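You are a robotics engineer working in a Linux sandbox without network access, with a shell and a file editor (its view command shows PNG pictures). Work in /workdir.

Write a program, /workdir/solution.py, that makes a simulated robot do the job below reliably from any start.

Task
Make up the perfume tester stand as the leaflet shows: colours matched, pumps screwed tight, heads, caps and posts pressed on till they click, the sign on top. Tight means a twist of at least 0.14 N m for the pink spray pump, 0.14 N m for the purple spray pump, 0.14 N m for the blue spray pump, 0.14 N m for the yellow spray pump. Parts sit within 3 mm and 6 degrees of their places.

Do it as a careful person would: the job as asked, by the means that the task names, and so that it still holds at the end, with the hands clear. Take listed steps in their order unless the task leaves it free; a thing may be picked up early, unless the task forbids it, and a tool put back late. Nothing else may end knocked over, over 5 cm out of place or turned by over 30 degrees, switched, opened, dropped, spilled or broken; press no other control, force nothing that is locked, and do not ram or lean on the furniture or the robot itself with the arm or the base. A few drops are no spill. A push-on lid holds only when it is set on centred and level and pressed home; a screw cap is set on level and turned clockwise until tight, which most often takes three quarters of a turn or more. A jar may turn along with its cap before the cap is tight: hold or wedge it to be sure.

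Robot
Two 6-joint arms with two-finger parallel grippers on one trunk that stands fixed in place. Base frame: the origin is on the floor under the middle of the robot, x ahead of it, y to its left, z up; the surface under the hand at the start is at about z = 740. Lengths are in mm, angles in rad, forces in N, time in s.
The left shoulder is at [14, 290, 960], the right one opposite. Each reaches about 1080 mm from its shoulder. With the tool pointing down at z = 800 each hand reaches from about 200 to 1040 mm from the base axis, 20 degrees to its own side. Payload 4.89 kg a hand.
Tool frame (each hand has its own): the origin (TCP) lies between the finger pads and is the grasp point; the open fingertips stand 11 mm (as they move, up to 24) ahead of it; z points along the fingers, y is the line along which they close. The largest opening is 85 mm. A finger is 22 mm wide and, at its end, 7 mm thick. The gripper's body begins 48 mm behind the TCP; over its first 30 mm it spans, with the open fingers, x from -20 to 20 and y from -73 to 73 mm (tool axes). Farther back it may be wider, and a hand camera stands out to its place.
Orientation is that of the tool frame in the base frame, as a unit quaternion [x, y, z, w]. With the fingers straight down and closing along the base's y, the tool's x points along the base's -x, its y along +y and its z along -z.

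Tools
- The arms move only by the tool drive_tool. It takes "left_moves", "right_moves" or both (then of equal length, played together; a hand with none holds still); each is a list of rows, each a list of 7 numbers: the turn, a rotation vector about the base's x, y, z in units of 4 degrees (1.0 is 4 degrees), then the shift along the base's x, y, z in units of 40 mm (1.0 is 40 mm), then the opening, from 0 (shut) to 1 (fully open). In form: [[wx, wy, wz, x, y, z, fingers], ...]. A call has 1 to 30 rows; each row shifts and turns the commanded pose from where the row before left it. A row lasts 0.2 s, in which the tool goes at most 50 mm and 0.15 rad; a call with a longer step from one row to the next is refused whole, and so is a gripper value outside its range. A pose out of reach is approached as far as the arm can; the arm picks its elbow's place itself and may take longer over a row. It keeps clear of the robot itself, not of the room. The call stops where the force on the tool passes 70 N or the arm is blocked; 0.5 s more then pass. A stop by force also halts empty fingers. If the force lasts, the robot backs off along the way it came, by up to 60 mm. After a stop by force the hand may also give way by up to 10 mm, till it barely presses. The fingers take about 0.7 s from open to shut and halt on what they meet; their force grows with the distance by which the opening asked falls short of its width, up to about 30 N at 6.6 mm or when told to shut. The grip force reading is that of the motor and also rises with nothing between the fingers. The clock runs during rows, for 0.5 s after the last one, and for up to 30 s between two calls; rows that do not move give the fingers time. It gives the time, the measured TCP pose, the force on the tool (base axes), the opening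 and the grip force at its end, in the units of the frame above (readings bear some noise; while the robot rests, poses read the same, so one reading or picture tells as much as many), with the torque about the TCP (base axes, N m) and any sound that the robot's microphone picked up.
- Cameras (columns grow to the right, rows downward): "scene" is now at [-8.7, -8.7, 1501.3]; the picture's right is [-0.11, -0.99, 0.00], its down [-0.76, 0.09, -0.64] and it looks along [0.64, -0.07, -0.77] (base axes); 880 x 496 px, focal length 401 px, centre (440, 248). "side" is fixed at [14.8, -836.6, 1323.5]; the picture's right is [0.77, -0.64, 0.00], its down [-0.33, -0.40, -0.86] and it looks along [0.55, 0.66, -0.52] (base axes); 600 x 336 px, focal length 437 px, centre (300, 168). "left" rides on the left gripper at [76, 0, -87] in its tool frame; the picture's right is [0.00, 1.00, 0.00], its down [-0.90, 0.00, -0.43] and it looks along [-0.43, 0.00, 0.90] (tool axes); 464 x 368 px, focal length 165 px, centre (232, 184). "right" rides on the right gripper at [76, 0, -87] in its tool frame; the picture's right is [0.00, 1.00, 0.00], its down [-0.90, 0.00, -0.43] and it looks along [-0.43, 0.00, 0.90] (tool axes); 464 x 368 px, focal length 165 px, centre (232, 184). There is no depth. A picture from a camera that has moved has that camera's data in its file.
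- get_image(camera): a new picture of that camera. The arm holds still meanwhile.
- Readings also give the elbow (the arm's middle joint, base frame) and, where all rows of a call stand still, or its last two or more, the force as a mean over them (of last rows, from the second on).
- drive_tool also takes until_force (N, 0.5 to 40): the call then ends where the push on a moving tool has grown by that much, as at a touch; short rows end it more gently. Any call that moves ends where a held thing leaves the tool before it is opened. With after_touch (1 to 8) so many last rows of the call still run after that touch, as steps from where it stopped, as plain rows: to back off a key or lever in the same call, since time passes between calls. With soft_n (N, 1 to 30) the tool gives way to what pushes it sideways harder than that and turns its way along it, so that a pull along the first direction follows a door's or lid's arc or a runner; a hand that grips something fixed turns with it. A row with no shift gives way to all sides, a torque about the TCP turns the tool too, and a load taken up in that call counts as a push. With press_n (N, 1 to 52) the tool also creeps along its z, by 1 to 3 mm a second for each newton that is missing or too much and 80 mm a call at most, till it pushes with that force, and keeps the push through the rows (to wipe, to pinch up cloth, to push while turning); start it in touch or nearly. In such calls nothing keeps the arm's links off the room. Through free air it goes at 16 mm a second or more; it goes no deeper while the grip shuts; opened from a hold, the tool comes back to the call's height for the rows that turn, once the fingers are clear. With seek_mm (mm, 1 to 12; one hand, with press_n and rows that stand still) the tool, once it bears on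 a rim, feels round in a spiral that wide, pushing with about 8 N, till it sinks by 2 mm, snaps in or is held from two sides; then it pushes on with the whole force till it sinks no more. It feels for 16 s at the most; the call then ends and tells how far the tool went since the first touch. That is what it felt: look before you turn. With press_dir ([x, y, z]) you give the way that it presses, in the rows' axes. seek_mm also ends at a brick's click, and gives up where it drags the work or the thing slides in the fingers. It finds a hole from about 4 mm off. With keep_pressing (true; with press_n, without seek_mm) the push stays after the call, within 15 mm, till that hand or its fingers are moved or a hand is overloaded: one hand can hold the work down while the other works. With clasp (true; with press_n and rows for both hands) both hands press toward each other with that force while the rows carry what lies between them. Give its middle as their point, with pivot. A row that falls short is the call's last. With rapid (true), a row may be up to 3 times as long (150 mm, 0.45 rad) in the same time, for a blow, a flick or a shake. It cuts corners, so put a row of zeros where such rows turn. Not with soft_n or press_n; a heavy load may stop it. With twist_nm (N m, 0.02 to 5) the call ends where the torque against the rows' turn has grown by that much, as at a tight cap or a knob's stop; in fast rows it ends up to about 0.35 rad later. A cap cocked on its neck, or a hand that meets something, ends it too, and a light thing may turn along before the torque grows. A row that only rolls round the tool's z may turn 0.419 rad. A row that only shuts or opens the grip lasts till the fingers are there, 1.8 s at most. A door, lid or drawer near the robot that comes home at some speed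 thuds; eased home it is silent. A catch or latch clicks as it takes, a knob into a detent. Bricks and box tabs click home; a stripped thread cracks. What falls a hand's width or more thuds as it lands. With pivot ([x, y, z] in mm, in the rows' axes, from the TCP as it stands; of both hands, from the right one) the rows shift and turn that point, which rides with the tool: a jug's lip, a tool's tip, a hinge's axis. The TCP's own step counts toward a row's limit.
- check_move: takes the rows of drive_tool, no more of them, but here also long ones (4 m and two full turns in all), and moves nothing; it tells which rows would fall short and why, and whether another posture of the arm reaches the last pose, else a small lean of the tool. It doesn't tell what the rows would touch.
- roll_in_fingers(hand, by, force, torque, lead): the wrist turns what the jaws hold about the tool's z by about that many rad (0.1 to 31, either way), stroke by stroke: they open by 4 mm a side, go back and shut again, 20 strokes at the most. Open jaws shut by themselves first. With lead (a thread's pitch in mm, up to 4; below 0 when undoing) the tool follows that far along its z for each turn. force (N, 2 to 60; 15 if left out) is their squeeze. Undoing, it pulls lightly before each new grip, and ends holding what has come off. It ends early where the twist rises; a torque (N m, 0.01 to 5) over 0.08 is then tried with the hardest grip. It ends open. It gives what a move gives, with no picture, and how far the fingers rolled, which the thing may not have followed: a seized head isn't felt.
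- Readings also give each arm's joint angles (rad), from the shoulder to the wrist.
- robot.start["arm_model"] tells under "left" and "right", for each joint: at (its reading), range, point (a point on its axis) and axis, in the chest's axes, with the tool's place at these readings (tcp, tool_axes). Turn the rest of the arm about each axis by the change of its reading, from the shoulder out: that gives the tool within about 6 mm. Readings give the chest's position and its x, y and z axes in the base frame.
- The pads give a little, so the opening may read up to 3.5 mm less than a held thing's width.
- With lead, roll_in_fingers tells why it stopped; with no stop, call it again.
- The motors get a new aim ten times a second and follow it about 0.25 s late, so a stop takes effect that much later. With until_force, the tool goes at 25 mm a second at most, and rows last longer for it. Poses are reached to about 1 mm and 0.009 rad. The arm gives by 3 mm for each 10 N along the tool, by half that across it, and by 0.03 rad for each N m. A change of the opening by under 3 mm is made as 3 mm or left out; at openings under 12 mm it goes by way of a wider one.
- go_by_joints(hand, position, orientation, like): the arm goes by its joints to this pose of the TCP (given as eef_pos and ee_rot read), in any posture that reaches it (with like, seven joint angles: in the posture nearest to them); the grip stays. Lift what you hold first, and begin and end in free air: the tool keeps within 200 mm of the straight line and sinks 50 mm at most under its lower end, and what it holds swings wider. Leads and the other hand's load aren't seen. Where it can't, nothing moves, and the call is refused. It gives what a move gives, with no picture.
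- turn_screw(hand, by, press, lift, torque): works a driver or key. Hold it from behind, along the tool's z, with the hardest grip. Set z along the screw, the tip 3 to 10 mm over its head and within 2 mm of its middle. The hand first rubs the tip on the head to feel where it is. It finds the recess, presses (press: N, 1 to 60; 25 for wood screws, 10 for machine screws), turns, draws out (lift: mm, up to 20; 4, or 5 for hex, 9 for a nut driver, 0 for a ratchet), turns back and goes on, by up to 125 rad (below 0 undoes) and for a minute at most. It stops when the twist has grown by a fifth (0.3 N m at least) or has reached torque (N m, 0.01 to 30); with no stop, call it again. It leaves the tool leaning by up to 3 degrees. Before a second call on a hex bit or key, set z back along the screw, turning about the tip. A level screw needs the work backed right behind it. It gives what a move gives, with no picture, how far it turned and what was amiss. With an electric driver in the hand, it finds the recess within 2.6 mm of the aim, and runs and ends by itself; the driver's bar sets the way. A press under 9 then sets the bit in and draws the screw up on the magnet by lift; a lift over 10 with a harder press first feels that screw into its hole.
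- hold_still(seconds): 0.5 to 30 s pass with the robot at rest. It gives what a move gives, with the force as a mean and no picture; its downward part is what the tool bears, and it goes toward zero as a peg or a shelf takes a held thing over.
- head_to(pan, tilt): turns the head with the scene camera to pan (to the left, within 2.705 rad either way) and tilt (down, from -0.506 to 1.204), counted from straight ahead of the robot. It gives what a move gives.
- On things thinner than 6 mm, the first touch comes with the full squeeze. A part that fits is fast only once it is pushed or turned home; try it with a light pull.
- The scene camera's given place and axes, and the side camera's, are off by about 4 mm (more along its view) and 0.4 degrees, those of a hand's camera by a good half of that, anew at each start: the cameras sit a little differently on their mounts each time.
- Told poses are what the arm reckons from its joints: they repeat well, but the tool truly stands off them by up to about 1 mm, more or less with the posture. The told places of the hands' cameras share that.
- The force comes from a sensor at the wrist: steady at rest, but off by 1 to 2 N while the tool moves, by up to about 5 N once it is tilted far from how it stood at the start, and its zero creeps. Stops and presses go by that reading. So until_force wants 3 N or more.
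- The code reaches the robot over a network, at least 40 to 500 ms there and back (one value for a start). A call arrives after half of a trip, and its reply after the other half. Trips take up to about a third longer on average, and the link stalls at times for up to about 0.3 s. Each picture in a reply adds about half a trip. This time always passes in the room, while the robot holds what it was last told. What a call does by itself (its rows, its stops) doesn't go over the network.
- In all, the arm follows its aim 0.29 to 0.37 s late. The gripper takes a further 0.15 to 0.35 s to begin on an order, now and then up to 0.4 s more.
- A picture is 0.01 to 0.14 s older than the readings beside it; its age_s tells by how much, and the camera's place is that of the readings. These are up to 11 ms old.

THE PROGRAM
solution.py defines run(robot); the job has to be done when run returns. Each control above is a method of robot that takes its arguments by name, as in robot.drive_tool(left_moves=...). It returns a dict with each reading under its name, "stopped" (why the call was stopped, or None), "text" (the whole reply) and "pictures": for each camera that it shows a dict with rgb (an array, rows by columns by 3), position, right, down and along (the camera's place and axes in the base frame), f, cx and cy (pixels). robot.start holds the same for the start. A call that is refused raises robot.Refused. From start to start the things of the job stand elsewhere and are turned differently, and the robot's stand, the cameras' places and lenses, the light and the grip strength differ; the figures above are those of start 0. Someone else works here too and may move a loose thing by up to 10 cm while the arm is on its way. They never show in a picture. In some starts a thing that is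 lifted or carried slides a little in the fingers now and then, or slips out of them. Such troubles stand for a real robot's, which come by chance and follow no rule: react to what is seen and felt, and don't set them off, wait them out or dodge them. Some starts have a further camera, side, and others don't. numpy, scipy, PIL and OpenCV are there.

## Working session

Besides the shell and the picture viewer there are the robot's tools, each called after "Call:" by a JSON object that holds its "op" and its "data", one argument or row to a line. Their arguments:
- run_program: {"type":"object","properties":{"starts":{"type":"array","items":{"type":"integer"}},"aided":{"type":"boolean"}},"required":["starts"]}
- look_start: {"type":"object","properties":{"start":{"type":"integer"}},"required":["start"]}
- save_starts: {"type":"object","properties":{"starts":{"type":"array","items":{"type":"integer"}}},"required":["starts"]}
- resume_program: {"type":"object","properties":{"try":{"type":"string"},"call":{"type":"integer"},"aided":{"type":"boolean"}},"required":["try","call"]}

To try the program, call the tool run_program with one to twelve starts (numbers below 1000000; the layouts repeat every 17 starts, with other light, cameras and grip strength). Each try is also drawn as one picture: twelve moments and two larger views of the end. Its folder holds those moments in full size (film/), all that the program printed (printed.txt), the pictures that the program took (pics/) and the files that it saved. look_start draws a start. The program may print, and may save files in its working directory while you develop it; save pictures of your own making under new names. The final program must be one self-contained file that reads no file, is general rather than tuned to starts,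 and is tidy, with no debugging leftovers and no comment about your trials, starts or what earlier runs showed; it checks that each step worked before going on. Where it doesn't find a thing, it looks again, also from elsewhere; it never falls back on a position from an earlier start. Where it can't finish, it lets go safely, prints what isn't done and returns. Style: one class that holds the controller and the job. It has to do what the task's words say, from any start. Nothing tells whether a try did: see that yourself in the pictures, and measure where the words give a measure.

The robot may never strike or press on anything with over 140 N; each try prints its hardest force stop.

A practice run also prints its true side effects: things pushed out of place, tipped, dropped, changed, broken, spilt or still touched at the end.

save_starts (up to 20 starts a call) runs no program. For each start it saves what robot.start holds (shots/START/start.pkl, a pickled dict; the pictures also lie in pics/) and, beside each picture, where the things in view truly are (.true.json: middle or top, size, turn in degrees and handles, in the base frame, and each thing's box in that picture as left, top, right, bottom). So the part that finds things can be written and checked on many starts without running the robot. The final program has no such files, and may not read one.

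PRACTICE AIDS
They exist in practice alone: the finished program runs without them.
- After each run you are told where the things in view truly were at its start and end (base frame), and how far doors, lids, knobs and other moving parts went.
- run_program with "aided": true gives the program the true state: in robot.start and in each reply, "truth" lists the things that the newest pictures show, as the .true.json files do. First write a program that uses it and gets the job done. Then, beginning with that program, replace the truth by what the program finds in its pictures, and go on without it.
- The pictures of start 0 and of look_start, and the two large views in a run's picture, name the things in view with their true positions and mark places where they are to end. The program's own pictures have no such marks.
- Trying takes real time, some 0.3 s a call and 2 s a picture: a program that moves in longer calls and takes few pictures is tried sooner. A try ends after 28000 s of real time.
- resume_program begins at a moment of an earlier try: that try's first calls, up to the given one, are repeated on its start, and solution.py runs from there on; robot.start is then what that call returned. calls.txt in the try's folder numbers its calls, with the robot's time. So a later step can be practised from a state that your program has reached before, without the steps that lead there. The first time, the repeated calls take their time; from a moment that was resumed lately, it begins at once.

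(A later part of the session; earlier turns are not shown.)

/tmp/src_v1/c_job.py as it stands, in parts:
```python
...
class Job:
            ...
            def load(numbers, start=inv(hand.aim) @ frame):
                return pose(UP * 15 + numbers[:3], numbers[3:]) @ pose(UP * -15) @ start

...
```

View /workdir/view/a.png

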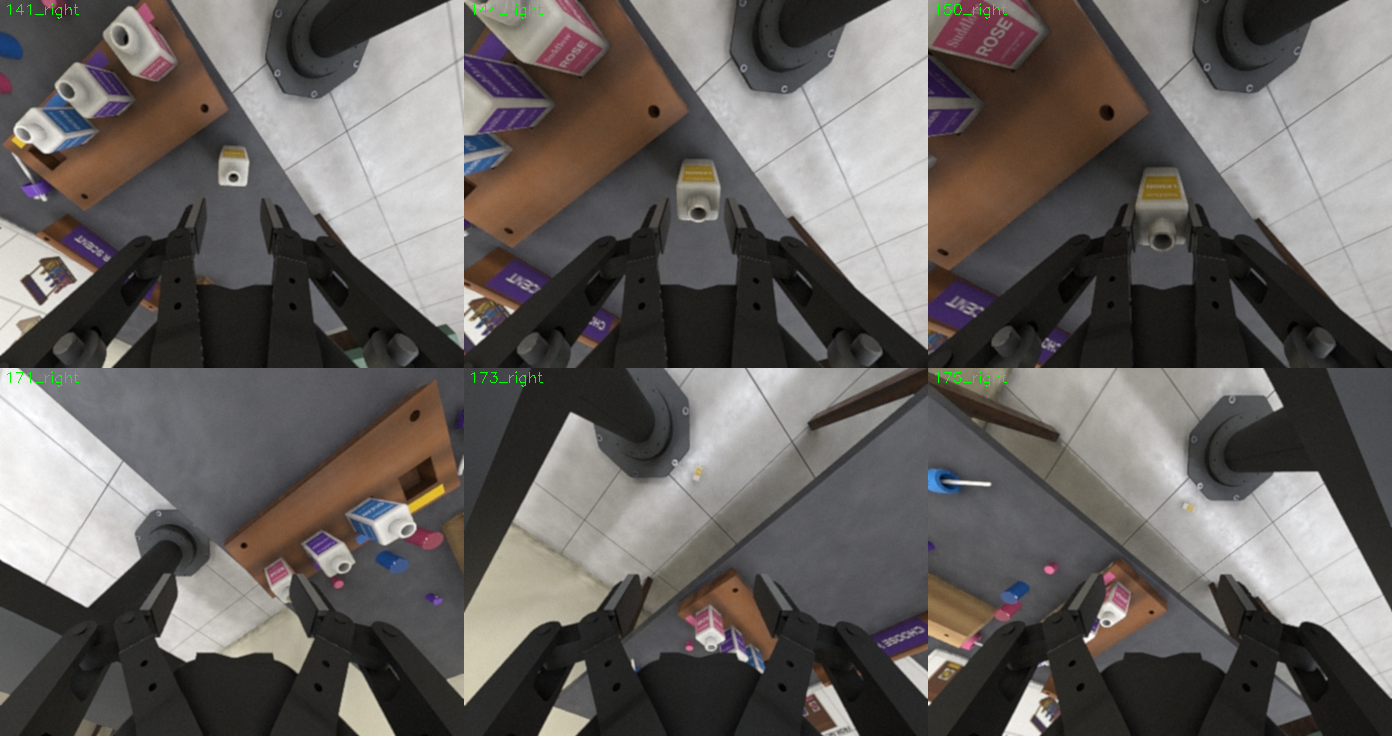

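```bash
cd /workdir; grep -c "" runs/*/printed.txt | wc -l; grep -H "left the tool\|slipped out" runs/*/printed.txt | cut -c1-130; cat src/d_dev.py | head -120
```

```text
76
runs/005_start0/printed.txt:go grip right [ 610.8 -341.6  774. ] 1 err [ -0.1  -0.7 -10.1] [ 0.    0.23 -0.23] F [-0.1, -0.5, 2.9]
runs/005_start0/printed.txt:   TEXT ['stopped in row 1 (right hand): the held thing left the tool; the commanded pose is now the m
runs/010_start8/printed.txt:pink bottle: it has slipped out
runs/014_start2/printed.txt:yellow pump: stopped in row 7 (right hand): the held thing left the tool; the commanded pose is now th
runs/014_start2/printed.txt:blue pump: stopped in row 10 (left hand): the held thing left the tool; the commanded pose is now the 
runs/014_start8/printed.txt:the post: stopped in row 3 (left hand): the held thing left the tool; the commanded pose is now the me
runs/015_start13/printed.txt:blue bottle: stopped in row 9 (left hand): the held thing left the tool; the commanded pose is now th
runs/015_start33/printed.txt:pink bottle: stopped in row 3 (left hand): the held thing left the tool; the commanded pose is now th
runs/017_start27/printed.txt:yellow bottle: stopped in row 9 (left hand): the held thing left the tool; the commanded pose is now 
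runs/017_start28/printed.txt:yellow bottle: stopped in row 8 (left hand): the held thing left the tool; the commanded pose is now 
runs/018_start107/printed.txt:purple cap: stopped in row 8 (right hand): the held thing left the tool; the commanded pose is now t
runs/018_start107/printed.txt:the post: stopped in row 8 (left hand): the held thing left the tool; the commanded pose is now the 
runs/018_start116/printed.txt:yellow bottle: stopped in row 7 (right hand): the held thing left the tool; the commanded pose is no
import time as _time, traceback as _tb, pickle as _pk, os as _os, re as _re
np.set_printoptions(precision=2, suppress=True, linewidth=250)
def _s(a):
    if isinstance(a, Record):
        if hasattr(a, 'hold'): return f"plan({a.part.name} {a.hand.name} {'' if a.direct else 'RELAY '}cost={a.cost:.1f} w={a.hold.width} lean={np.degrees(np.arctan2(-a.hold.tool[0,2],-a.hold.tool[2,2])):.0f} at={_s(a.grasp)})"
        if hasattr(a, 'rgb'): return f"v{getattr(a,'n','')}"
        return getattr(a, 'name', 'rec')
    if isinstance(a, np.ndarray) and a.shape == (4, 4): return f"{a[:3,3]}z{a[:3,2]}y{np.degrees(np.arctan2(-a[0,1],a[1,1])):.1f}"
    if isinstance(a, np.ndarray): return str(a) if a.size < 12 else f"arr{a.shape}"
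    if isinstance(a, (list, tuple)): return '[' + ','.join(_s(b) for b in a[:6]) + (f'..{len(a)}' if len(a) > 6 else '') + ']'
    if isinstance(a, float): return f"{a:.2f}"
    return str(a)
_L = Record(depth=0, n=0, calls=0, f=None, job=None, views=[])
def _log(*a):
    print(f"{_L.job.reading['time_s']:6.1f} #{_L.calls}", ' ' * _L.depth + ' '.join(str(b) for b in a), file=_L.f, flush=True)
class _Robot:
    def __init__(s, r): s.r = r; s.start = r.start; s.Refused = r.Refused
    def __getattr__(s, name):
        def call(**k):
            r = getattr(s.r, name)(**k); _L.calls += 1
            if name not in ('get_image', 'check_move'):
                h = k.get('hand') or ('left' if 'left_moves' in k else 'right'); rows = k.get(h + '_moves', [])
                known = ('time_s', 'left_', 'right_', 'chest', 'head pan')
                t = [l for l in r['text'].split('\n') if l and not l.startswith(known)]
                _log('>', name[:5], h[0], len(rows), {a: b for a, b in k.items() if 'moves' not in a and a != 'hand'} or '', r[h + '_eef_pos'], 'F', r[h + '_ft_force'], 'Tz', r[h + '_wrist_torque'][2], 'w', r[h + '_gripper_width'], r[h + '_finger_force'], t or '')
            elif r.get('truth'): _L.truth = r['truth']
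            return r
        return call
def _overlay(v, items, name):
    a = cv2.resize(v.rgb[..., ::-1].copy(), None, fx=2, fy=2, interpolation=cv2.INTER_CUBIC)
    for sh, T in items:
        C = inv(v.frame) @ T; e = edges_in(v, sh, C)
        for q in (pixel_of(v, placed(C, e[:, 0])) + .5) * 2 - .5: cv2.circle(a, tuple(int(u) for u in np.round(q)), 0, (0, 255, 0), -1)
    cv2.imwrite(name, a, [cv2.IMWRITE_JPEG_QUALITY, 88])
def _flush(job):
    for v, held in _L.views[-1:]:
        if v.hand:
            w = copy.copy(v); wipe(w); items = [(t.shape, t.frame) for t in job.around()]
            if held and v.hand.held is held: items.append((held.shape, v.tool @ v.hand.load))
            for it in items: draw(w, *it)
            _overlay(w, items, f'v/{v.n:03d}.jpg')
    _L.views = []
def _trace(name, after=None, quiet=False):
    f = getattr(Job, name)
    def g(self, *a, **k):
        t = _time.process_time(); pre = after(self, a, None, None) if after else None
        if not quiet: _log(name, ' '.join(_s(b) for b in a))
        _L.depth += 1
        try: r = f(self, *a, **k)
        except Exception as e:
            _L.depth -= 1; _log('!!', name, repr(e)); raise
        _L.depth -= 1
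        if quiet: _log(name, ' '.join(_s(b) for b in a), '->', _s(r), after(self, a, r, pre) if after else '', f'{_time.process_time()-t:.1f}s')
        return r
    setattr(Job, name, g)
def _d(A, B): s, w = step_between(A, B); return f"d{s} r{np.degrees(w)}"
for _n in ('get_bearings', 'locate', 'fetch', 'insert', 'release', 'press', 'screw', 'advance', 'recover', 'park', 'from_above', 'set_down', 'lose'):
    if hasattr(Job, _n): _trace(_n)
for _n in ('search', 'push', 'lower', 'sight', 'on_seat'):
    if hasattr(Job, _n): _trace(_n, quiet=True)
def _fr(s, a, r, pre): return a[0].frame if pre is None else _d(pre, a[0].frame) + ' ' + _s(a[0].frame)
_trace('measure', _fr, True); _trace('examine', _fr, True)
def _wrap(name, text):
    f = getattr(Job, name)
    def g(self, *a, **k):
        r = f(self, *a, **k); _log(name, text(self, a, r)); return r
    setattr(Job, name, g)
_wrap('best_fit', lambda s, a, r: f"{a[0].name} {_s(a[1])} sup {r.support:.2f} col {r.colour:.2f} {_d(a[2][0][0], r.frame)}")
_fit_body = fit_body
def fit_body(views, things, spread, pivot):
    r = _fit_body(views, things, spread, pivot)
    if things and spread[0] == 0.6: _log('below', things[0].name, f'sup {r[1]:.2f}')
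    return r
_wrap('sight_seat', lambda s, a, r: f"{a[1].name} {(r - s.seat_of(a[1]))[:3, 3]}")
_wrap('inspect', lambda s, a, r: f"{a[0].name} {r[1]} h {s.proud(a[0]):.2f}")
_trace('calibrate', lambda s, a, r, pre: 0 if pre is None else f"{_d(np.eye(4), a[0].twist)} sag {a[0].sag:.2f} {_s(s.stand.frame)}", True)
_look, _drive = Job.look, Job.drive
def _look2(self, hand=None):
    v = _look(self, hand); v.n = _L.n; _L.n += 1; _log('look', v.n)
    _L.views.append((v, hand and hand.held))
    _pk.dump(dict(png=cv2.imencode('.png', v.rgb)[1], told=v.told, frame=v.frame, focal=v.focal, centre=v.centre, hand=hand and hand.name, tool=hand and v.tool, width=hand and self.width(hand), held=hand and hand.held and [t is hand.held for t in self.things].index(True), load=hand and hand.load, grey=np.median(self.greys[hand.name if hand else 'scene'] or [np.full(3, 90.0)], 0), things=[(t.kind, t.colour, t.frame, t.known, t.mounted) for t in self.things], truth=getattr(_L, 'truth', None)), open(f'v/{v.n:03d}.pkl', 'wb'))
    return v
def _drive2(self, *a, **k):
    _flush(self); return _drive(self, *a, **k)
Job.look, Job.drive = _look2, _drive2
def run(robot):
    _os.makedirs('v', exist_ok=True); _L.f = open('log.txt', 'w'); t0 = _time.time()
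    job = _L.job = Job(_Robot(robot))
    try: job.run()
    except Exception: _log(_tb.format_exc()); print(_tb.format_exc()[-600:])
    _log('END real', round(_time.time() - t0), 'cpu', round(_time.process_time()))
```

```bash
cd /workdir; for r in 014_start2 014_start8 015_start13 015_start33 017_start27 017_start28; do echo "== $r"; grep -n -B1 -A60 "> drive.*left the tool" runs/$r/log.txt | grep "left the tool\|examine\|on_seat" | grep -v '!!' | cut -c1-210; done
```

```text
== 014_start2
375: 417.2 #192   > drive r 19  [583.1, 126.2, 960.0] F [1.0, 0.1, -0.8] Tz 0.05 w 0.0 36.3 ["right joints allow a turn about the tool's z of: [1.92, -4.014]", 'heard: thud', 'stopped in row 7 (right hand): the
397- 449.4 #204   on_seat yellow pump [v60,v61,v62,v63] -> False  0.2s
410- 474.5 #214   examine yellow pump -> True d[-1.05 -0.1   0.  ] r[-0.  -0.  -0.6] [644.89 332.94 754.59]z[ 0.5  -0.87  0.  ]y-60.1 1.4s
601: 681.6 #309   > drive l 23  [675.7, 245.8, 960.1] F [0.7, -1.7, -0.2] Tz -0.01 w 0.0 36.3 ["left joints allow a turn about the tool's z of: [3.665, -2.269]", 'stopped in row 10 (left hand): the held thing l
621- 709.4 #320   on_seat blue pump [v91,v92,v93,v94] -> False  0.2s
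633- 733.9 #329   examine blue pump -> True d[ 0.51 -1.    0.35] r[9.77 7.8  0.29] [714.86 314.96 754.59]z[ 0.63 -0.78  0.  ]y-51.2 1.8s
== 014_start8
1119:1558.0 #596   > drive l 3  [760.2, 409.6, 939.2] F [-0.4, 0.0, -0.1] Tz -0.03 w 0.0 29.2 ["left joints allow a turn about the tool's z of: [4.712, -1.222]", 'stopped in row 3 (left hand): the held thing le
1141-1589.7 #609   on_seat the post [v136,v137,v138,v139] -> False  0.3s
1153-1614.4 #618   examine the post -> True d[1.44 0.67 0.  ] r[-0.   -0.    0.85] [759.26 409.19 765.5 ]z[-0.  0.  1.]y85.0 1.2s
== 015_start13
195: 197.8 #105   > drive l 30  [625.2, 139.0, 940.0] F [-0.2, 0.0, -0.6] Tz 0.01 w 20.0 1.7 ["left joints allow a turn about the tool's z of: [4.189, -1.745]", 'heard: thud', 'stopped in row 9 (left hand): the
215- 222.4 #116   on_seat blue bottle [v38,v39,v40,v41] -> False  0.4s
227- 244.2 #125   examine blue bottle -> True d[-0.56 -2.33 -0.  ] r[ 0. -0.  5.] [715.68 179.47 758.2 ]z[0.96 0.29 0.  ]y16.6 1.6s
== 015_start33
104: 130.0 #55   > drive l 3  [566.3, 391.2, 838.3] F [0.0, -0.1, -1.2] Tz -0.01 w 24.8 0.0 ["left joints allow a turn about the tool's z of: [2.793, -3.142]", 'stopped in row 3 (left hand): the held thing left
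== 017_start27
200: 208.8 #108   > drive l 18  [530.8, 233.2, 919.0] F [0.0, -0.2, 0.0] Tz 0.04 w 0.0 27.1 ["left joints allow a turn about the tool's z of: [2.269, -3.665]", 'heard: thud', 'stopped in row 9 (left hand): the 
220- 232.4 #119   on_seat yellow bottle [v39,v40,v41,v42] -> False  1.1s
232- 254.7 #128   examine yellow bottle -> True d[2.47 1.78 0.  ] r[ 0.    0.   -2.09] [509.22 276.22 758.2 ]z[ 0.17 -0.99 -0.  ]y-80.4 1.7s
== 017_start28
192: 217.7 #100   > drive l 18  [772.3, 116.8, 919.6] F [0.2, 0.7, -0.3] Tz 0.01 w 0.0 29.0 ["left joints allow a turn about the tool's z of: [2.793, -3.142]", 'heard: thud', 'stopped in row 8 (left hand): the 
212- 243.7 #111   on_seat yellow bottle [v36,v37,v38,v39] -> False  0.8s
225- 269.8 #121   examine yellow bottle -> True d[0.33 0.33 0.  ] r[  0.     0.   173.59] [791.84 146.75 740.  ]z[0. 0. 1.]y173.5 1.8s
```

Call:
{"op": "run_program", "data": {
  "starts": [133,150,110,112,113,115,117,119,120,123,126,135],
  "aided": false
}}

```text
start 133: the program ran to its end; ended at 1359 s after 547 calls; force stops 0; side effects: none; picture: runs/019_start133/film.png
truly, at the start (base frame, mm): tester stand middle [615.0, -104.0, 755.0], turned -5.0 degrees; pink perfume bottle middle [592.0, 135.0, 782.0], turned -112.0 degrees; purple perfume bottle middle [624.0, 243.0, 782.0], turned 1.0 degrees; blue perfume bottle middle [790.0, 60.0, 782.0], turned 82.0 degrees; yellow perfume bottle middle [514.0, 33.0, 782.0], turned 140.0 degrees; scent sign middle [850.0, 65.0, 765.0], turned 87.0 degrees; pink spray pump middle [849.0, -238.0, 755.0], turned -82.0 degrees; pink spray head middle [565.0, -228.0, 748.0], turned 12.0 degrees; pink dust cap middle [703.0, -238.0, 756.0], turned 96.0 degrees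; purple spray pump middle [794.0, -142.0, 755.0], turned 58.0 degrees; purple spray head middle [678.0, -397.0, 748.0], turned 146.0 degrees; purple dust cap middle [895.0, -455.0, 756.0], turned -119.0 degrees; blue spray pump middle [527.0, -386.0, 755.0], turned -48.0 degrees; blue spray head middle [946.0, -340.0, 748.0], turned 37.0 degrees; blue dust cap middle [651.0, -247.0, 756.0], turned -66.0 degrees; yellow spray pump middle [543.0, -487.0, 755.0], turned 18.0 degrees
truly, at the end (base frame, mm): tester stand middle [615.0, -104.0, 755.0], turned -5.0 degrees; pink perfume bottle middle [509.0, -120.0, 790.0], turned -94.0 degrees; purple perfume bottle middle [578.0, -125.0, 790.0], turned 86.0 degrees; blue perfume bottle middle [648.0, -131.0, 790.0], turned 86.0 degrees; yellow perfume bottle middle [718.0, -137.0, 790.0], turned 86.0 degrees; scent sign middle [619.0, -55.0, 910.0], turned 175.0 degrees; pink spray pump middle [509.0, -120.0, 809.0], turned 134.0 degrees; pink spray head middle [509.0, -120.0, 856.0], turned -81.0 degrees; pink dust cap middle [509.0, -120.0, 855.0], turned 28.0 degrees; purple spray pump middle [578.0, -125.0, 809.0], turned 89.0 degrees; purple spray head middle [578.0, -125.0, 856.0], turned 145.0 degrees; purple dust cap middle [578.0, -125.0, 855.0], turned 109.0 degrees; blue spray pump middle [648.0, -131.0, 809.0], turned -89.0 degrees; blue spray head middle [648.0, -131.0, 856.0], turned 41.0 degrees; blue dust cap middle [648.0, -131.0, 855.0], turned -86.0 degrees; yellow spray pump middle [718.0, -137.0, 809.0], turned -92.0 degrees
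The stand is made up.

start 150: the program ran to its end; ended at 1385 s after 576 calls; force stops 0; side effects: none; picture: runs/019_start150/film.png
truly, at the start (base frame, mm): tester stand middle [615.0, -104.0, 755.0], turned -5.0 degrees; pink perfume bottle middle [593.0, 135.0, 782.0], turned -112.0 degrees; purple perfume bottle middle [624.0, 243.0, 782.0], turned 1.0 degrees; blue perfume bottle middle [790.0, 60.0, 782.0], turned 82.0 degrees; yellow perfume bottle middle [514.0, 32.0, 782.0], turned 140.0 degrees; scent sign middle [850.0, 65.0, 765.0], turned 87.0 degrees; pink spray pump middle [849.0, -238.0, 755.0], turned -82.0 degrees; pink spray head middle [565.0, -228.0, 748.0], turned 12.0 degrees; pink dust cap middle [702.0, -239.0, 756.0], turned 96.0 degrees; purple spray pump middle [794.0, -142.0, 755.0], turned 58.0 degrees; purple spray head middle [678.0, -398.0, 748.0], turned 146.0 degrees; purple dust cap middle [895.0, -455.0, 756.0], turned -119.0 degrees; blue spray pump middle [527.0, -387.0, 755.0], turned -48.0 degrees; blue spray head middle [946.0, -340.0, 748.0], turned 37.0 degrees; blue dust cap middle [651.0, -247.0, 756.0], turned -66.0 degrees; yellow spray pump middle [543.0, -488.0, 755.0], turned 17.0 degrees
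truly, at the end (base frame, mm): tester stand middle [615.0, -104.0, 755.0], turned -5.0 degrees; pink perfume bottle middle [509.0, -119.0, 790.0], turned 175.0 degrees; purple perfume bottle middle [578.0, -125.0, 790.0], turned 86.0 degrees; blue perfume bottle middle [649.0, -130.0, 790.0], turned 85.0 degrees; yellow perfume bottle middle [718.0, -136.0, 790.0], turned 85.0 degrees; scent sign middle [619.0, -55.0, 910.0], turned 175.0 degrees; pink spray pump middle [509.0, -119.0, 809.0], turned 176.0 degrees; pink spray head middle [509.0, -118.0, 856.0], turned 47.0 degrees; pink dust cap middle [509.0, -119.0, 855.0], turned -130.0 degrees; purple spray pump middle [578.0, -125.0, 809.0], turned 90.0 degrees; purple spray head middle [578.0, -125.0, 856.0], turned 109.0 degrees; purple dust cap middle [578.0, -125.0, 855.0], turned 94.0 degrees; blue spray pump middle [649.0, -130.0, 809.0], turned -94.0 degrees; blue spray head middle [649.0, -130.0, 856.0], turned -97.0 degrees; blue dust cap middle [649.0, -130.0, 855.0], turned 81.0 degrees; yellow spray pump middle [718.0, -136.0, 809.0], turned -99.0 degrees
pink head: it has moved
The stand is made up.

start 110: the program ran to its end; ended at 2114 s after 851 calls; force stops 0; side effects: scent pump pink on the floor; picture: runs/019_start110/film.png
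truly, at the start (base frame, mm): tester stand middle [644.0, 31.0, 755.0], turned -100.0 degrees; pink perfume bottle middle [663.0, 306.0, 782.0], turned 148.0 degrees; purple perfume bottle middle [592.0, 288.0, 782.0], turned 65.0 degrees; blue perfume bottle middle [506.0, 30.0, 782.0], turned -22.0 degrees; yellow perfume bottle middle [737.0, 240.0, 782.0], turned -108.0 degrees; scent sign middle [852.0, 176.0, 765.0], turned -97.0 degrees; pink spray pump middle [598.0, -218.0, 755.0], turned 135.0 degrees; pink spray head middle [519.0, -191.0, 748.0], turned -141.0 degrees; pink dust cap middle [668.0, -308.0, 756.0], turned 37.0 degrees; purple spray pump middle [863.0, -153.0, 755.0], turned 171.0 degrees; purple spray head middle [501.0, -101.0, 748.0], turned 51.0 degrees; purple dust cap middle [943.0, -366.0, 756.0], turned -178.0 degrees; blue spray pump middle [581.0, -404.0, 755.0], turned -15.0 degrees; blue spray head middle [856.0, -256.0, 748.0], turned -40.0 degrees; blue dust cap middle [780.0, 71.0, 756.0], turned -6.0 degrees; yellow spray pump middle [509.0, -280.0, 755.0], turned -38.0 degrees
truly, at the end (base frame, mm): tester stand middle [644.0, 31.0, 755.0], turned -100.0 degrees; pink perfume bottle middle [639.0, 140.0, 790.0], turned 80.0 degrees; purple perfume bottle middle [627.0, 70.0, 790.0], turned 80.0 degrees; blue perfume bottle middle [615.0, 1.0, 790.0], turned 172.0 degrees; yellow perfume bottle middle [603.0, -68.0, 790.0], turned 172.0 degrees; scent sign middle [852.0, 176.0, 765.0], turned -97.0 degrees; pink spray pump middle [375.0, 324.0, 12.0], turned -51.0 degrees; pink spray head middle [519.0, -191.0, 748.0], turned -141.0 degrees; pink dust cap middle [668.0, -308.0, 756.0], turned 37.0 degrees; purple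 spray pump middle [627.0, 70.0, 809.0], turned 154.0 degrees; purple spray head middle [501.0, -101.0, 748.0], turned 51.0 degrees; purple dust cap middle [943.0, -366.0, 756.0], turned -178.0 degrees; blue spray pump middle [615.0, 1.0, 809.0], turned 180.0 degrees; blue spray head middle [856.0, -256.0, 748.0], turned -40.0 degrees; blue dust cap middle [780.0, 71.0, 756.0], turned -6.0 degrees; yellow spray pump middle [603.0, -68.0, 809.0], turned 157.0 degrees
pink pump: stopped in row 9 (right hand): the held thing left the tool; the commanded pose is now the measured one
pink pump: it isn't found
pink pump: it isn't found
pink pump: it isn't found
pink pump: it isn't found
pink pump: it isn't found
pink pump: it isn't found
pink pump: it isn't found
pink pump: it isn't found
pink pump: it isn't found
pink pump: it isn't found
pink pump: it isn't found
Not done: pink pump, pink head, purple head, blue head, yellow head, pink cap, purple cap, blue cap, yellow cap, the post, the post, the sign

start 112: the program ran to its end; ended at 1448 s after 577 calls; force stops 0; side effects: none; picture: runs/019_start112/film.png
truly, at the start (base frame, mm): tester stand middle [509.0, -46.0, 755.0], turned 84.0 degrees; pink perfume bottle middle [676.0, 136.0, 782.0], turned 78.0 degrees; purple perfume bottle middle [514.0, 153.0, 782.0], turned 145.0 degrees; blue perfume bottle middle [388.0, -204.0, 782.0], turned -158.0 degrees; yellow perfume bottle middle [516.0, 412.0, 782.0], turned 89.0 degrees; scent sign middle [746.0, -21.0, 765.0], turned -59.0 degrees; pink spray pump middle [561.0, -291.0, 755.0], turned -59.0 degrees; pink spray head middle [528.0, -415.0, 748.0], turned 46.0 degrees; pink dust cap middle [595.0, -455.0, 756.0], turned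 -13.0 degrees; purple spray pump middle [455.0, -346.0, 755.0], turned 114.0 degrees; purple spray head middle [760.0, -196.0, 748.0], turned -75.0 degrees; purple dust cap middle [437.0, -487.0, 756.0], turned -154.0 degrees; blue spray pump middle [756.0, -251.0, 755.0], turned -176.0 degrees; blue spray head middle [867.0, -443.0, 748.0], turned 163.0 degrees; blue dust cap middle [675.0, -202.0, 756.0], turned -10.0 degrees; yellow spray pump middle [575.0, -572.0, 755.0], turned 140.0 degrees
truly, at the end (base frame, mm): tester stand middle [509.0, -46.0, 755.0], turned 84.0 degrees; pink perfume bottle middle [522.0, -153.0, 790.0], turned -94.0 degrees; purple perfume bottle middle [529.0, -83.0, 790.0], turned 84.0 degrees; blue perfume bottle middle [536.0, -13.0, 790.0], turned 176.0 degrees; yellow perfume bottle middle [543.0, 56.0, 790.0], turned -5.0 degrees; scent sign middle [461.0, -40.0, 910.0], turned -96.0 degrees; pink spray pump middle [522.0, -153.0, 809.0], turned 156.0 degrees; pink spray head middle [522.0, -153.0, 856.0], turned -77.0 degrees; pink dust cap middle [522.0, -153.0, 855.0], turned -97.0 degrees; purple spray pump middle [529.0, -83.0, 810.0], turned -99.0 degrees; purple spray head middle [529.0, -83.0, 857.0], turned -169.0 degrees; purple dust cap middle [529.0, -83.0, 856.0], turned -173.0 degrees; blue spray pump middle [536.0, -13.0, 809.0], turned 164.0 degrees; blue dust cap middle [536.0, -13.0, 855.0], turned -59.0 degrees; yellow spray pump middle [543.0, 56.0, 809.0], turned 168.0 degrees; yellow dust cap middle [543.0, 56.0, 855.0], turned -59.0 degrees
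yellow pump: it has moved
yellow pump: it has moved
The stand is made up.

start 113: the program ran to its end; ended at 2723 s after 1235 calls; force stops 0; side effects: scent post on the floor; picture: runs/019_start113/film.png
truly, at the start (base frame, mm): tester stand middle [676.0, -90.0, 755.0], turned 99.0 degrees; pink perfume bottle middle [591.0, 193.0, 782.0], turned -57.0 degrees; purple perfume bottle middle [585.0, 112.0, 782.0], turned -83.0 degrees; blue perfume bottle middle [518.0, 43.0, 782.0], turned 127.0 degrees; yellow perfume bottle middle [828.0, 179.0, 782.0], turned -70.0 degrees; scent sign middle [825.0, -58.0, 765.0], turned -84.0 degrees; pink spray pump middle [908.0, -383.0, 755.0], turned -1.0 degrees; pink spray head middle [533.0, -318.0, 748.0], turned 177.0 degrees; pink dust cap middle [589.0, -531.0, 756.0], turned -69.0 degrees; purple spray pump middle [877.0, -519.0, 755.0], turned -75.0 degrees; purple spray head middle [673.0, -285.0, 748.0], turned -103.0 degrees; purple dust cap middle [500.0, -520.0, 756.0], turned -24.0 degrees; blue spray pump middle [828.0, -256.0, 755.0], turned -153.0 degrees; blue spray head middle [492.0, -449.0, 748.0], turned -87.0 degrees; blue dust cap middle [534.0, -234.0, 756.0], turned 114.0 degrees; yellow spray pump middle [604.0, -435.0, 755.0], turned -92.0 degrees
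truly, at the end (base frame, mm): tester stand middle [676.0, -90.0, 755.0], turned 99.0 degrees; pink perfume bottle middle [717.0, -189.0, 790.0], turned -80.0 degrees; purple perfume bottle middle [705.0, -121.0, 790.0], turned -79.0 degrees; blue perfume bottle middle [695.0, -51.0, 790.0], turned -170.0 degrees; yellow perfume bottle middle [684.0, 18.0, 790.0], turned -171.0 degrees; scent sign middle [825.0, -58.0, 765.0], turned -84.0 degrees; pink spray pump middle [717.0, -189.0, 809.0], turned -167.0 degrees; pink spray head middle [717.0, -189.0, 856.0], turned -138.0 degrees; pink dust cap middle [717.0, -189.0, 855.0], turned -97.0 degrees; purple spray pump middle [705.0, -121.0, 809.0], turned 96.0 degrees; purple dust cap middle [705.0, -121.0, 855.0], turned 106.0 degrees; blue spray pump middle [695.0, -51.0, 809.0], turned -168.0 degrees; blue spray head middle [695.0, -51.0, 856.0], turned -37.0 degrees; blue dust cap middle [695.0, -51.0, 855.0], turned 157.0 degrees; yellow spray pump middle [684.0, 18.0, 809.0], turned 126.0 degrees; yellow spray head middle [684.0, 18.0, 856.0], turned -64.0 degrees
pink bottle: stopped in row 9 (right hand): the held thing left the tool; the commanded pose is now the measured one
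yellow pump: stopped in row 3 (right hand): the held thing left the tool; the commanded pose is now the measured one
the post: stopped in row 15 (left hand): the held thing left the tool; the commanded pose is now the measured one
the post: it isn't found
the post: it isn't found
the post: it isn't found
the post: it isn't found
the post: it isn't found
the post: it isn't found
the post: it isn't found
the post: it isn't found
the post: it isn't found
the post: it isn't found
the post: it isn't found
Not done: the post, the sign

start 115: the program ran to its end; ended at 1396 s after 563 calls; force stops 0; side effects: none; picture: runs/019_start115/film.png
truly, at the start (base frame, mm): tester stand middle [435.0, -109.0, 755.0], turned -90.0 degrees; pink perfume bottle middle [564.0, 24.0, 782.0], turned 86.0 degrees; purple perfume bottle middle [402.0, 120.0, 782.0], turned -159.0 degrees; blue perfume bottle middle [683.0, 214.0, 782.0], turned 92.0 degrees; yellow perfume bottle middle [734.0, 300.0, 782.0], turned -41.0 degrees; scent sign middle [723.0, -1.0, 765.0], turned 78.0 degrees; pink spray pump middle [580.0, -109.0, 755.0], turned 107.0 degrees; pink spray head middle [639.0, -163.0, 748.0], turned -57.0 degrees; pink dust cap middle [397.0, -363.0, 756.0], turned -121.0 degrees; purple spray pump middle [863.0, -423.0, 755.0], turned 97.0 degrees; purple spray head middle [838.0, -332.0, 748.0], turned -127.0 degrees; purple dust cap middle [597.0, -299.0, 756.0], turned -87.0 degrees; blue spray pump middle [757.0, -460.0, 755.0], turned -21.0 degrees; blue spray head middle [563.0, -183.0, 748.0], turned 161.0 degrees; blue dust cap middle [501.0, -396.0, 756.0], turned -5.0 degrees; yellow spray pump middle [763.0, -195.0, 755.0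], turned -12.0 degrees
truly, at the end (base frame, mm): tester stand middle [435.0, -109.0, 755.0], turned -90.0 degrees; pink perfume bottle middle [411.0, -4.0, 790.0], turned -180.0 degrees; purple perfume bottle middle [411.0, -75.0, 790.0], turned 91.0 degrees; blue perfume bottle middle [410.0, -145.0, 790.0], turned -90.0 degrees; yellow perfume bottle middle [410.0, -214.0, 790.0], turned 180.0 degrees; scent sign middle [484.0, -109.0, 910.0], turned 90.0 degrees; pink spray pump middle [411.0, -4.0, 809.0], turned 94.0 degrees; pink spray head middle [411.0, -4.0, 856.0], turned -11.0 degrees; pink dust cap middle [411.0, -4.0, 855.0], turned -127.0 degrees; purple spray pump middle [411.0, -75.0, 809.0], turned -11.0 degrees; purple spray head middle [411.0, -75.0, 856.0], turned -97.0 degrees; purple dust cap middle [411.0, -75.0, 855.0], turned -2.0 degrees; blue spray pump middle [410.0, -145.0, 809.0], turned -85.0 degrees; blue spray head middle [410.0, -145.0, 856.0], turned 35.0 degrees; blue dust cap middle [410.0, -145.0, 855.0], turned 135.0 degrees; yellow spray pump middle [410.0, -214.0, 809.0], turned -75.0 degrees
The stand is made up.

start 117: the program ran to its end; ended at 1633 s after 636 calls; force stops 0; side effects: none; picture: runs/019_start117/film.png
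truly, at the start (base frame, mm): tester stand middle [537.0, -47.0, 755.0], turned -138.0 degrees; pink perfume bottle middle [496.0, 140.0, 782.0], turned 122.0 degrees; purple perfume bottle middle [569.0, 207.0, 782.0], turned -15.0 degrees; blue perfume bottle middle [405.0, 232.0, 782.0], turned 93.0 degrees; yellow perfume bottle middle [646.0, 404.0, 782.0], turned 141.0 degrees; scent sign middle [751.0, 38.0, 765.0], turned 103.0 degrees; pink spray pump middle [618.0, -313.0, 755.0], turned 115.0 degrees; pink spray head middle [422.0, -284.0, 748.0], turned 137.0 degrees; pink dust cap middle [594.0, -402.0, 756.0], turned -81.0 degrees; purple spray pump middle [498.0, -360.0, 755.0], turned 136.0 degrees; purple spray head middle [411.0, -491.0, 748.0], turned -42.0 degrees; purple dust cap middle [550.0, -474.0, 756.0], turned -2.0 degrees; blue spray pump middle [827.0, -444.0, 755.0], turned -146.0 degrees; blue spray head middle [401.0, -325.0, 748.0], turned -66.0 degrees; blue dust cap middle [517.0, -252.0, 756.0], turned -63.0 degrees; yellow spray pump middle [744.0, -328.0, 755.0], turned 175.0 degrees
truly, at the end (base frame, mm): tester stand middle [537.0, -47.0, 755.0], turned -138.0 degrees; pink perfume bottle middle [600.0, 41.0, 790.0], turned 42.0 degrees; purple perfume bottle middle [548.0, -6.0, 790.0], turned 42.0 degrees; blue perfume bottle middle [495.0, -53.0, 790.0], turned -137.0 degrees; yellow perfume bottle middle [443.0, -99.0, 790.0], turned -137.0 degrees; scent sign middle [570.0, -84.0, 910.0], turned 42.0 degrees; pink spray pump middle [600.0, 41.0, 809.0], turned -2.0 degrees; pink spray head middle [600.0, 41.0, 856.0], turned 167.0 degrees; pink dust cap middle [600.0, 41.0, 855.0], turned 57.0 degrees; purple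 spray pump middle [548.0, -6.0, 809.0], turned -45.0 degrees; purple spray head middle [548.0, -6.0, 856.0], turned -175.0 degrees; purple dust cap middle [548.0, -6.0, 855.0], turned -72.0 degrees; blue spray pump middle [495.0, -53.0, 809.0], turned -151.0 degrees; blue spray head middle [495.0, -53.0, 856.0], turned 90.0 degrees; blue dust cap middle [495.0, -53.0, 855.0], turned -14.0 degrees; yellow spray pump middle [443.0, -99.0, 809.0], turned -159.0 degrees
the post: it sits askew in the fingers
the post: it sits askew in the fingers
The stand is made up.

start 119: the program ran to its end; ended at 1476 s after 622 calls; force stops 0; side effects: none; picture: runs/019_start119/film.png
truly, at the start (base frame, mm): tester stand middle [540.0, -130.0, 755.0], turned 104.0 degrees; pink perfume bottle middle [534.0, 92.0, 782.0], turned -8.0 degrees; purple perfume bottle middle [797.0, 362.0, 782.0], turned -41.0 degrees; blue perfume bottle middle [543.0, 329.0, 782.0], turned -146.0 degrees; yellow perfume bottle middle [508.0, 169.0, 782.0], turned 57.0 degrees; scent sign middle [688.0, 145.0, 765.0], turned -179.0 degrees; pink spray pump middle [477.0, -445.0, 755.0], turned 67.0 degrees; pink spray head middle [463.0, -344.0, 748.0], turned 118.0 degrees; pink dust cap middle [786.0, -382.0, 756.0], turned -77.0 degrees; purple spray pump middle [616.0, -464.0, 755.0], turned 93.0 degrees; purple spray head middle [539.0, -323.0, 748.0], turned 175.0 degrees; purple dust cap middle [611.0, -341.0, 756.0], turned 123.0 degrees; blue spray pump middle [833.0, -88.0, 755.0], turned 109.0 degrees; blue dust cap middle [659.0, -605.0, 756.0], turned 32.0 degrees; yellow spray pump middle [726.0, -185.0, 755.0], turned 59.0 degrees; yellow spray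 head middle [530.0, -578.0, 748.0], turned -155.0 degrees
truly, at the end (base frame, mm): tester stand middle [540.0, -130.0, 755.0], turned 104.0 degrees; pink perfume bottle middle [589.0, -225.0, 790.0], turned 15.0 degrees; purple perfume bottle middle [571.0, -157.0, 790.0], turned 16.0 degrees; blue perfume bottle middle [553.0, -89.0, 790.0], turned 104.0 degrees; yellow perfume bottle middle [537.0, -21.0, 790.0], turned 15.0 degrees; scent sign middle [493.0, -141.0, 910.0], turned 104.0 degrees; pink spray pump middle [589.0, -225.0, 809.0], turned -117.0 degrees; pink spray head middle [589.0, -225.0, 856.0], turned 11.0 degrees; pink dust cap middle [589.0, -225.0, 855.0], turned 22.0 degrees; purple spray pump middle [571.0, -157.0, 809.0], turned -180.0 degrees; purple dust cap middle [571.0, -157.0, 855.0], turned -173.0 degrees; blue spray pump middle [553.0, -89.0, 809.0], turned -166.0 degrees; blue dust cap middle [553.0, -89.0, 855.0], turned -107.0 degrees; yellow spray pump middle [537.0, -21.0, 809.0], turned -168.0 degrees; yellow spray head middle [537.0, -21.0, 856.0], turned -136.0 degrees; yellow dust cap middle [537.0, -21.0, 855.0], turned -174.0 degrees
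the sign: stopped in row 3 (left hand): the held thing left the tool; the commanded pose is now the measured one
The stand is made up.

start 120: the program ran to its end; ended at 1385 s after 575 calls; force stops 0; side effects: none; picture: runs/019_start120/film.png
truly, at the start (base frame, mm): tester stand middle [621.0, 43.0, 755.0], turned -89.0 degrees; pink perfume bottle middle [746.0, 244.0, 782.0], turned -89.0 degrees; purple perfume bottle middle [475.0, 251.0, 782.0], turned -101.0 degrees; blue perfume bottle middle [557.0, 466.0, 782.0], turned 142.0 degrees; yellow perfume bottle middle [680.0, 490.0, 782.0], turned 73.0 degrees; scent sign middle [760.0, 26.0, 765.0], turned 99.0 degrees; pink spray pump middle [481.0, -172.0, 755.0], turned -32.0 degrees; pink spray head middle [650.0, -191.0, 748.0], turned 75.0 degrees; pink dust cap middle [868.0, -293.0, 756.0], turned 19.0 degrees; purple spray pump middle [711.0, -294.0, 793.0], turned 105.0 degrees; purple spray head middle [494.0, 26.0, 748.0], turned 146.0 degrees; purple dust cap middle [470.0, -299.0, 756.0], turned 163.0 degrees; blue spray pump middle [547.0, -483.0, 755.0], turned -9.0 degrees; blue spray head middle [519.0, -52.0, 748.0], turned -45.0 degrees; blue dust cap middle [587.0, -272.0, 756.0], turned 22.0 degrees; yellow spray pump middle [628.0, -353.0, 755.0], turned -79.0 degrees
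truly, at the end (base frame, mm): tester stand middle [621.0, 43.0, 755.0], turned -90.0 degrees; pink perfume bottle middle [596.0, 148.0, 790.0], turned -178.0 degrees; purple perfume bottle middle [597.0, 79.0, 790.0], turned -179.0 degrees; blue perfume bottle middle [597.0, 8.0, 790.0], turned 92.0 degrees; yellow perfume bottle middle [597.0, -62.0, 790.0], turned 1.0 degrees; scent sign middle [669.0, 43.0, 910.0], turned 90.0 degrees; pink spray pump middle [596.0, 148.0, 809.0], turned -162.0 degrees; pink spray head middle [596.0, 148.0, 856.0], turned 84.0 degrees; pink dust cap middle [596.0, 148.0, 855.0], turned 10.0 degrees; purple spray pump middle [597.0, 79.0, 809.0], turned 132.0 degrees; purple spray head middle [597.0, 79.0, 856.0], turned 139.0 degrees; purple dust cap middle [597.0, 79.0, 855.0], turned -49.0 degrees; blue spray pump middle [597.0, 8.0, 809.0], turned -88.0 degrees; blue spray head middle [597.0, 8.0, 856.0], turned -124.0 degrees; blue dust cap middle [597.0, 8.0, 855.0], turned 1.0 degrees; yellow spray pump middle [597.0, -62.0, 809.0], turned -178.0 degrees
The stand is made up.

start 123: the program ran to its end; ended at 1391 s after 553 calls; force stops 0; side effects: none; picture: runs/019_start123/film.png
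truly, at the start (base frame, mm): tester stand middle [586.0, -85.0, 755.0], turned -92.0 degrees; pink perfume bottle middle [625.0, 151.0, 782.0], turned 34.0 degrees; purple perfume bottle middle [592.0, 456.0, 782.0], turned -78.0 degrees; blue perfume bottle middle [813.0, 222.0, 782.0], turned 64.0 degrees; yellow perfume bottle middle [483.0, 167.0, 782.0], turned 157.0 degrees; scent sign middle [726.0, -89.0, 765.0], turned -109.0 degrees; pink spray pump middle [691.0, -552.0, 755.0], turned 29.0 degrees; pink spray head middle [592.0, -360.0, 748.0], turned 126.0 degrees; pink dust cap middle [503.0, -439.0, 756.0], turned 12.0 degrees; purple spray pump middle [711.0, -482.0, 755.0], turned 14.0 degrees; purple spray head middle [482.0, -79.0, 748.0], turned -138.0 degrees; purple dust cap middle [527.0, -541.0, 756.0], turned -109.0 degrees; blue spray pump middle [409.0, -42.0, 755.0], turned 40.0 degrees; blue spray head middle [556.0, -469.0, 748.0], turned 101.0 degrees; blue dust cap middle [464.0, -143.0, 756.0], turned -161.0 degrees; yellow spray pump middle [523.0, -293.0, 755.0], turned 153.0 degrees
truly, at the end (base frame, mm): tester stand middle [586.0, -85.0, 755.0], turned -92.0 degrees; pink perfume bottle middle [565.0, 20.0, 790.0], turned 88.0 degrees; purple perfume bottle middle [562.0, -49.0, 790.0], turned -91.0 degrees; blue perfume bottle middle [560.0, -119.0, 790.0], turned -1.0 degrees; yellow perfume bottle middle [558.0, -189.0, 790.0], turned -2.0 degrees; scent sign middle [633.0, -87.0, 910.0], turned -92.0 degrees; pink spray pump middle [565.0, 20.0, 809.0], turned -167.0 degrees; pink spray head middle [565.0, 20.0, 856.0], turned -120.0 degrees; pink dust cap middle [565.0, 20.0, 855.0], turned -9.0 degrees; purple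 spray pump middle [562.0, -49.0, 809.0], turned 179.0 degrees; purple spray head middle [562.0, -49.0, 857.0], turned -38.0 degrees; purple dust cap middle [562.0, -49.0, 855.0], turned 131.0 degrees; blue spray pump middle [560.0, -119.0, 809.0], turned -178.0 degrees; blue dust cap middle [560.0, -119.0, 855.0], turned 4.0 degrees; yellow spray pump middle [558.0, -189.0, 809.0], turned 162.0 degrees; yellow spray head middle [558.0, -189.0, 856.0], turned 49.0 degrees
The stand is made up.

start 126: the program ran to its end; ended at 1774 s after 618 calls; force stops 0; side effects: none; picture: runs/019_start126/film.png
truly, at the start (base frame, mm): tester stand middle [538.0, -38.0, 755.0], turned -87.0 degrees; pink perfume bottle middle [517.0, 325.0, 782.0], turned 91.0 degrees; purple perfume bottle middle [479.0, 158.0, 782.0], turned -66.0 degrees; blue perfume bottle middle [675.0, 2.0, 782.0], turned -144.0 degrees; yellow perfume bottle middle [455.0, 222.0, 782.0], turned 110.0 degrees; scent sign middle [735.0, 198.0, 765.0], turned -87.0 degrees; pink spray pump middle [784.0, -390.0, 755.0], turned 134.0 degrees; pink spray head middle [394.0, -111.0, 748.0], turned 146.0 degrees; pink dust cap middle [472.0, -440.0, 756.0], turned -53.0 degrees; purple spray pump middle [590.0, -588.0, 755.0], turned 6.0 degrees; purple spray head middle [581.0, -366.0, 748.0], turned -58.0 degrees; purple dust cap middle [586.0, -227.0, 756.0], turned -13.0 degrees; blue spray pump middle [482.0, -250.0, 755.0], turned 48.0 degrees; blue spray head middle [587.0, -441.0, 748.0], turned -91.0 degrees; blue dust cap middle [733.0, -103.0, 756.0], turned -28.0 degrees; yellow spray pump middle [760.0, -259.0, 755.0], turned -136.0 degrees
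truly, at the end (base frame, mm): tester stand middle [538.0, -38.0, 755.0], turned -87.0 degrees; pink perfume bottle middle [509.0, 65.0, 790.0], turned 4.0 degrees; purple perfume bottle middle [513.0, -5.0, 790.0], turned -86.0 degrees; blue perfume bottle middle [516.0, -74.0, 790.0], turned 94.0 degrees; yellow perfume bottle middle [519.0, -143.0, 790.0], turned 93.0 degrees; scent sign middle [587.0, -36.0, 910.0], turned 93.0 degrees; pink spray pump middle [509.0, 65.0, 809.0], turned 23.0 degrees; pink spray head middle [509.0, 65.0, 856.0], turned -146.0 degrees; pink dust cap middle [509.0, 65.0, 855.0], turned 126.0 degrees; purple spray pump middle [513.0, -5.0, 809.0], turned -160.0 degrees; purple spray head middle [513.0, -5.0, 856.0], turned -76.0 degrees; purple dust cap middle [513.0, -5.0, 855.0], turned -119.0 degrees; blue spray pump middle [516.0, -74.0, 809.0], turned -174.0 degrees; blue spray head middle [516.0, -74.0, 856.0], turned 40.0 degrees; blue dust cap middle [516.0, -74.0, 855.0], turned -106.0 degrees; yellow spray pump middle [519.0, -143.0, 809.0], turned -177.0 degrees
pink pump: it has moved
The stand is made up.

start 135: the program ran to its end; ended at 1632 s after 641 calls; force stops 0; side effects: none; picture: runs/019_start135/film.png
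truly, at the start (base frame, mm): tester stand middle [678.0, 11.0, 755.0], turned 176.0 degrees; pink perfume bottle middle [567.0, 392.0, 782.0], turned -90.0 degrees; purple perfume bottle middle [925.0, 138.0, 782.0], turned -112.0 degrees; blue perfume bottle middle [703.0, 500.0, 782.0], turned -144.0 degrees; yellow perfume bottle middle [640.0, 325.0, 782.0], turned -32.0 degrees; scent sign middle [872.0, -25.0, 765.0], turned 92.0 degrees; pink spray pump middle [927.0, -371.0, 755.0], turned 39.0 degrees; pink spray head middle [635.0, -424.0, 748.0], turned 137.0 degrees; pink dust cap middle [840.0, -460.0, 756.0], turned 152.0 degrees; purple spray pump middle [870.0, -251.0, 755.0], turned -77.0 degrees; purple spray head middle [626.0, -306.0, 748.0], turned -134.0 degrees; purple dust cap middle [925.0, -167.0, 756.0], turned -34.0 degrees; blue spray pump middle [666.0, -221.0, 755.0], turned -100.0 degrees; blue spray head middle [835.0, -505.0, 748.0], turned 133.0 degrees; blue dust cap middle [706.0, -316.0, 756.0], turned 84.0 degrees; yellow spray pump middle [594.0, -217.0, 755.0], turned -104.0 degrees
truly, at the end (base frame, mm): tester stand middle [678.0, 11.0, 755.0], turned 176.0 degrees; pink perfume bottle middle [785.0, 28.0, 790.0], turned -94.0 degrees; purple perfume bottle middle [715.0, 33.0, 790.0], turned -94.0 degrees; blue perfume bottle middle [646.0, 39.0, 790.0], turned 176.0 degrees; yellow perfume bottle middle [575.0, 42.0, 790.0], turned -4.0 degrees; scent sign middle [675.0, -36.0, 910.0], turned -4.0 degrees; pink spray pump middle [785.0, 28.0, 809.0], turned -161.0 degrees; pink spray head middle [785.0, 28.0, 856.0], turned 74.0 degrees; pink dust cap middle [785.0, 28.0, 855.0], turned 158.0 degrees; purple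 spray pump middle [715.0, 33.0, 809.0], turned 70.0 degrees; purple spray head middle [715.0, 33.0, 856.0], turned 131.0 degrees; purple dust cap middle [715.0, 33.0, 855.0], turned 66.0 degrees; blue spray pump middle [646.0, 39.0, 809.0], turned -95.0 degrees; blue dust cap middle [646.0, 39.0, 855.0], turned -142.0 degrees; yellow spray pump middle [575.0, 42.0, 809.0], turned -120.0 degrees; yellow spray head middle [575.0, 42.0, 856.0], turned -55.0 degrees
pink pump: it has moved
pink pump: stopped in row 5 (right hand): the held thing left the tool; the commanded pose is now the measured one
pink cap: stopped in row 14 (right hand): the held thing left the tool; the commanded pose is now the measured one
The stand is made up.
```

```bash
cd /workdir; cat > dev/circles.py <<'E'
import json,glob,os,sys,numpy as np
for r in sys.argv[1:]:
    fs=sorted(glob.glob(f'runs/{r}/pics/*.json'),key=lambda f:int(os.path.basename(f).split('_')[0]))
    rows=[]
    for f in fs:
        d=json.load(open(f)); b=os.path.basename(f)[:-5]
        if b.split('_')[1] in('left','right'): rows.append((b,np.array(d['position']),np.array(d['right']),np.array(d['along'])))
    print('==',r); i=0; n=0
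    while i<len(rows) and n<9:
        j=i
        while j<len(rows) and j-i<4 and abs(abs(rows[j][2][0])-.707)<.015 and abs(rows[j][3][2]+.903)<.01: j+=1
        if j-i>=2:
            b,p,_,a=rows[i]; c=p[:2]+a[:2]/np.linalg.norm(a[:2])*166
            print(' ',b,j-i,'centre',c.round(),'z',round(p[2]-87),'| before',rows[i-1][0],(rows[i-1][1]+rows[i-1][3]*115).round()); n+=1; i=j
        else: i+=1
E
python dev/circles.py 018_start107 018_start116 019_start110 019_start113 019_start119 019_start135; python -c "import mujoco" ; python -c "import pybullet"
```

```text
== 018_start107
  486_right 4 centre [ 587. -171.] z 960 | before 478_right [ 595. -324.  759.]
  496_right 4 centre [ 581. -237.] z 879 | before 493_right [ 670. -255.  943.]
  632_left 4 centre [701. 175.] z 958 | before 625_left [696. 321. 891.]
  642_left 4 centre [695. 128.] z 870 | before 638_left [782.  94. 941.]
== 018_start116
  159_left 4 centre [599. -38.] z 959 | before 150_right [498.  12. 792.]
  171_right 4 centre [441. -84.] z 906 | before 166_left [ 681. -120.  943.]
  207_right 4 centre [ 410. -151.] z 907 | before 204_right [ 475. -251.  973.]
  238_right 4 centre [ 442. -281.] z 908 | before 235_right [ 535. -141.  992.]
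  250_right 4 centre [ 444. -258.] z 959 | before 245_right [ 524. -362.  891.]
  260_right 4 centre [ 403. -323.] z 907 | before 257_right [ 526. -340.  943.]
  294_right 4 centre [ 409. -152.] z 906 | before 292_right [ 475. -251.  972.]
  325_right 4 centre [432. -68.] z 907 | before 323_right [ 535. -140.  993.]
  336_right 4 centre [451. -61.] z 959 | before 332_right [ 514. -149.  890.]
== 019_start110
  252_right 4 centre [ 599. -138.] z 961 | before 243_right [ 594. -214.  769.]
  308_right 4 centre [ 598. -139.] z 961 | before 305_right [ 535. -140.  993.]
  365_right 4 centre [ 599. -139.] z 959 | before 362_right [ 535. -140.  993.]
  421_right 4 centre [ 598. -138.] z 959 | before 418_right [ 535. -140.  993.]
  476_right 4 centre [ 598. -139.] z 959 | before 473_right [ 535. -139.  993.]
  532_right 4 centre [ 598. -139.] z 959 | before 529_right [ 535. -141.  993.]
  588_right 4 centre [ 598. -139.] z 959 | before 584_right [ 535. -141.  992.]
  642_right 4 centre [ 599. -138.] z 960 | before 639_right [ 534. -140.  993.]
  698_right 4 centre [ 598. -139.] z 959 | before 694_right [ 534. -140.  993.]
== 019_start113
  156_left 4 centre [660. -20.] z 960 | before 146_right [570. 179. 791.]
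  167_left 4 centre [644. 204.] z 933 | before 162_left [ 743. -102.  943.]
  217_right 4 centre [ 603. -447.] z 960 | before 210_right [ 605. -441.  769.]
  227_right 4 centre [ 625. -455.] z 878 | before 224_right [ 686. -530.  943.]
  676_left 4 centre [612.  22.] z 959 | before 668_left [748. 285. 892.]
  731_left 4 centre [611.  23.] z 961 | before 727_right [ 535. -140.  992.]
  786_left 4 centre [610.  25.] z 961 | before 782_right [ 534. -141.  993.]
  841_left 4 centre [611.  22.] z 958 | before 837_right [ 535. -140.  993.]
  896_left 4 centre [612.  24.] z 959 | before 892_right [ 535. -141.  993.]
== 019_start119
  343_right 3 centre [ 633. -221.] z 931 | before 340_right [ 528. -297.  751.]
  575_left 3 centre [397. -88.] z 966 | before 572_left [695. 284. 892.]
  606_left 3 centre [ 588. -194.] z 966 | before 603_left [694. 223. 892.]
  638_left 4 centre [687. 146.] z 959 | before 632_left [634. 144. 771.]
  647_left 4 centre [683. 148.] z 889 | before 644_left [769.  64. 943.]
== 019_start135
  253_right 4 centre [ 920. -389.] z 960 | before 246_right [ 937. -434.  746.]
  551_left 4 centre [788.  10.] z 958 | before 542_right [ 835. -433.  759.]
  560_right 2 centre [ 826. -125.] z 878 | before 558_right [742. -42. 860.]Traceback (most recent call last):
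  File "<string>", line 1, in <module>
    import pybullet
ModuleNotFoundError: No module named 'pybullet'
```

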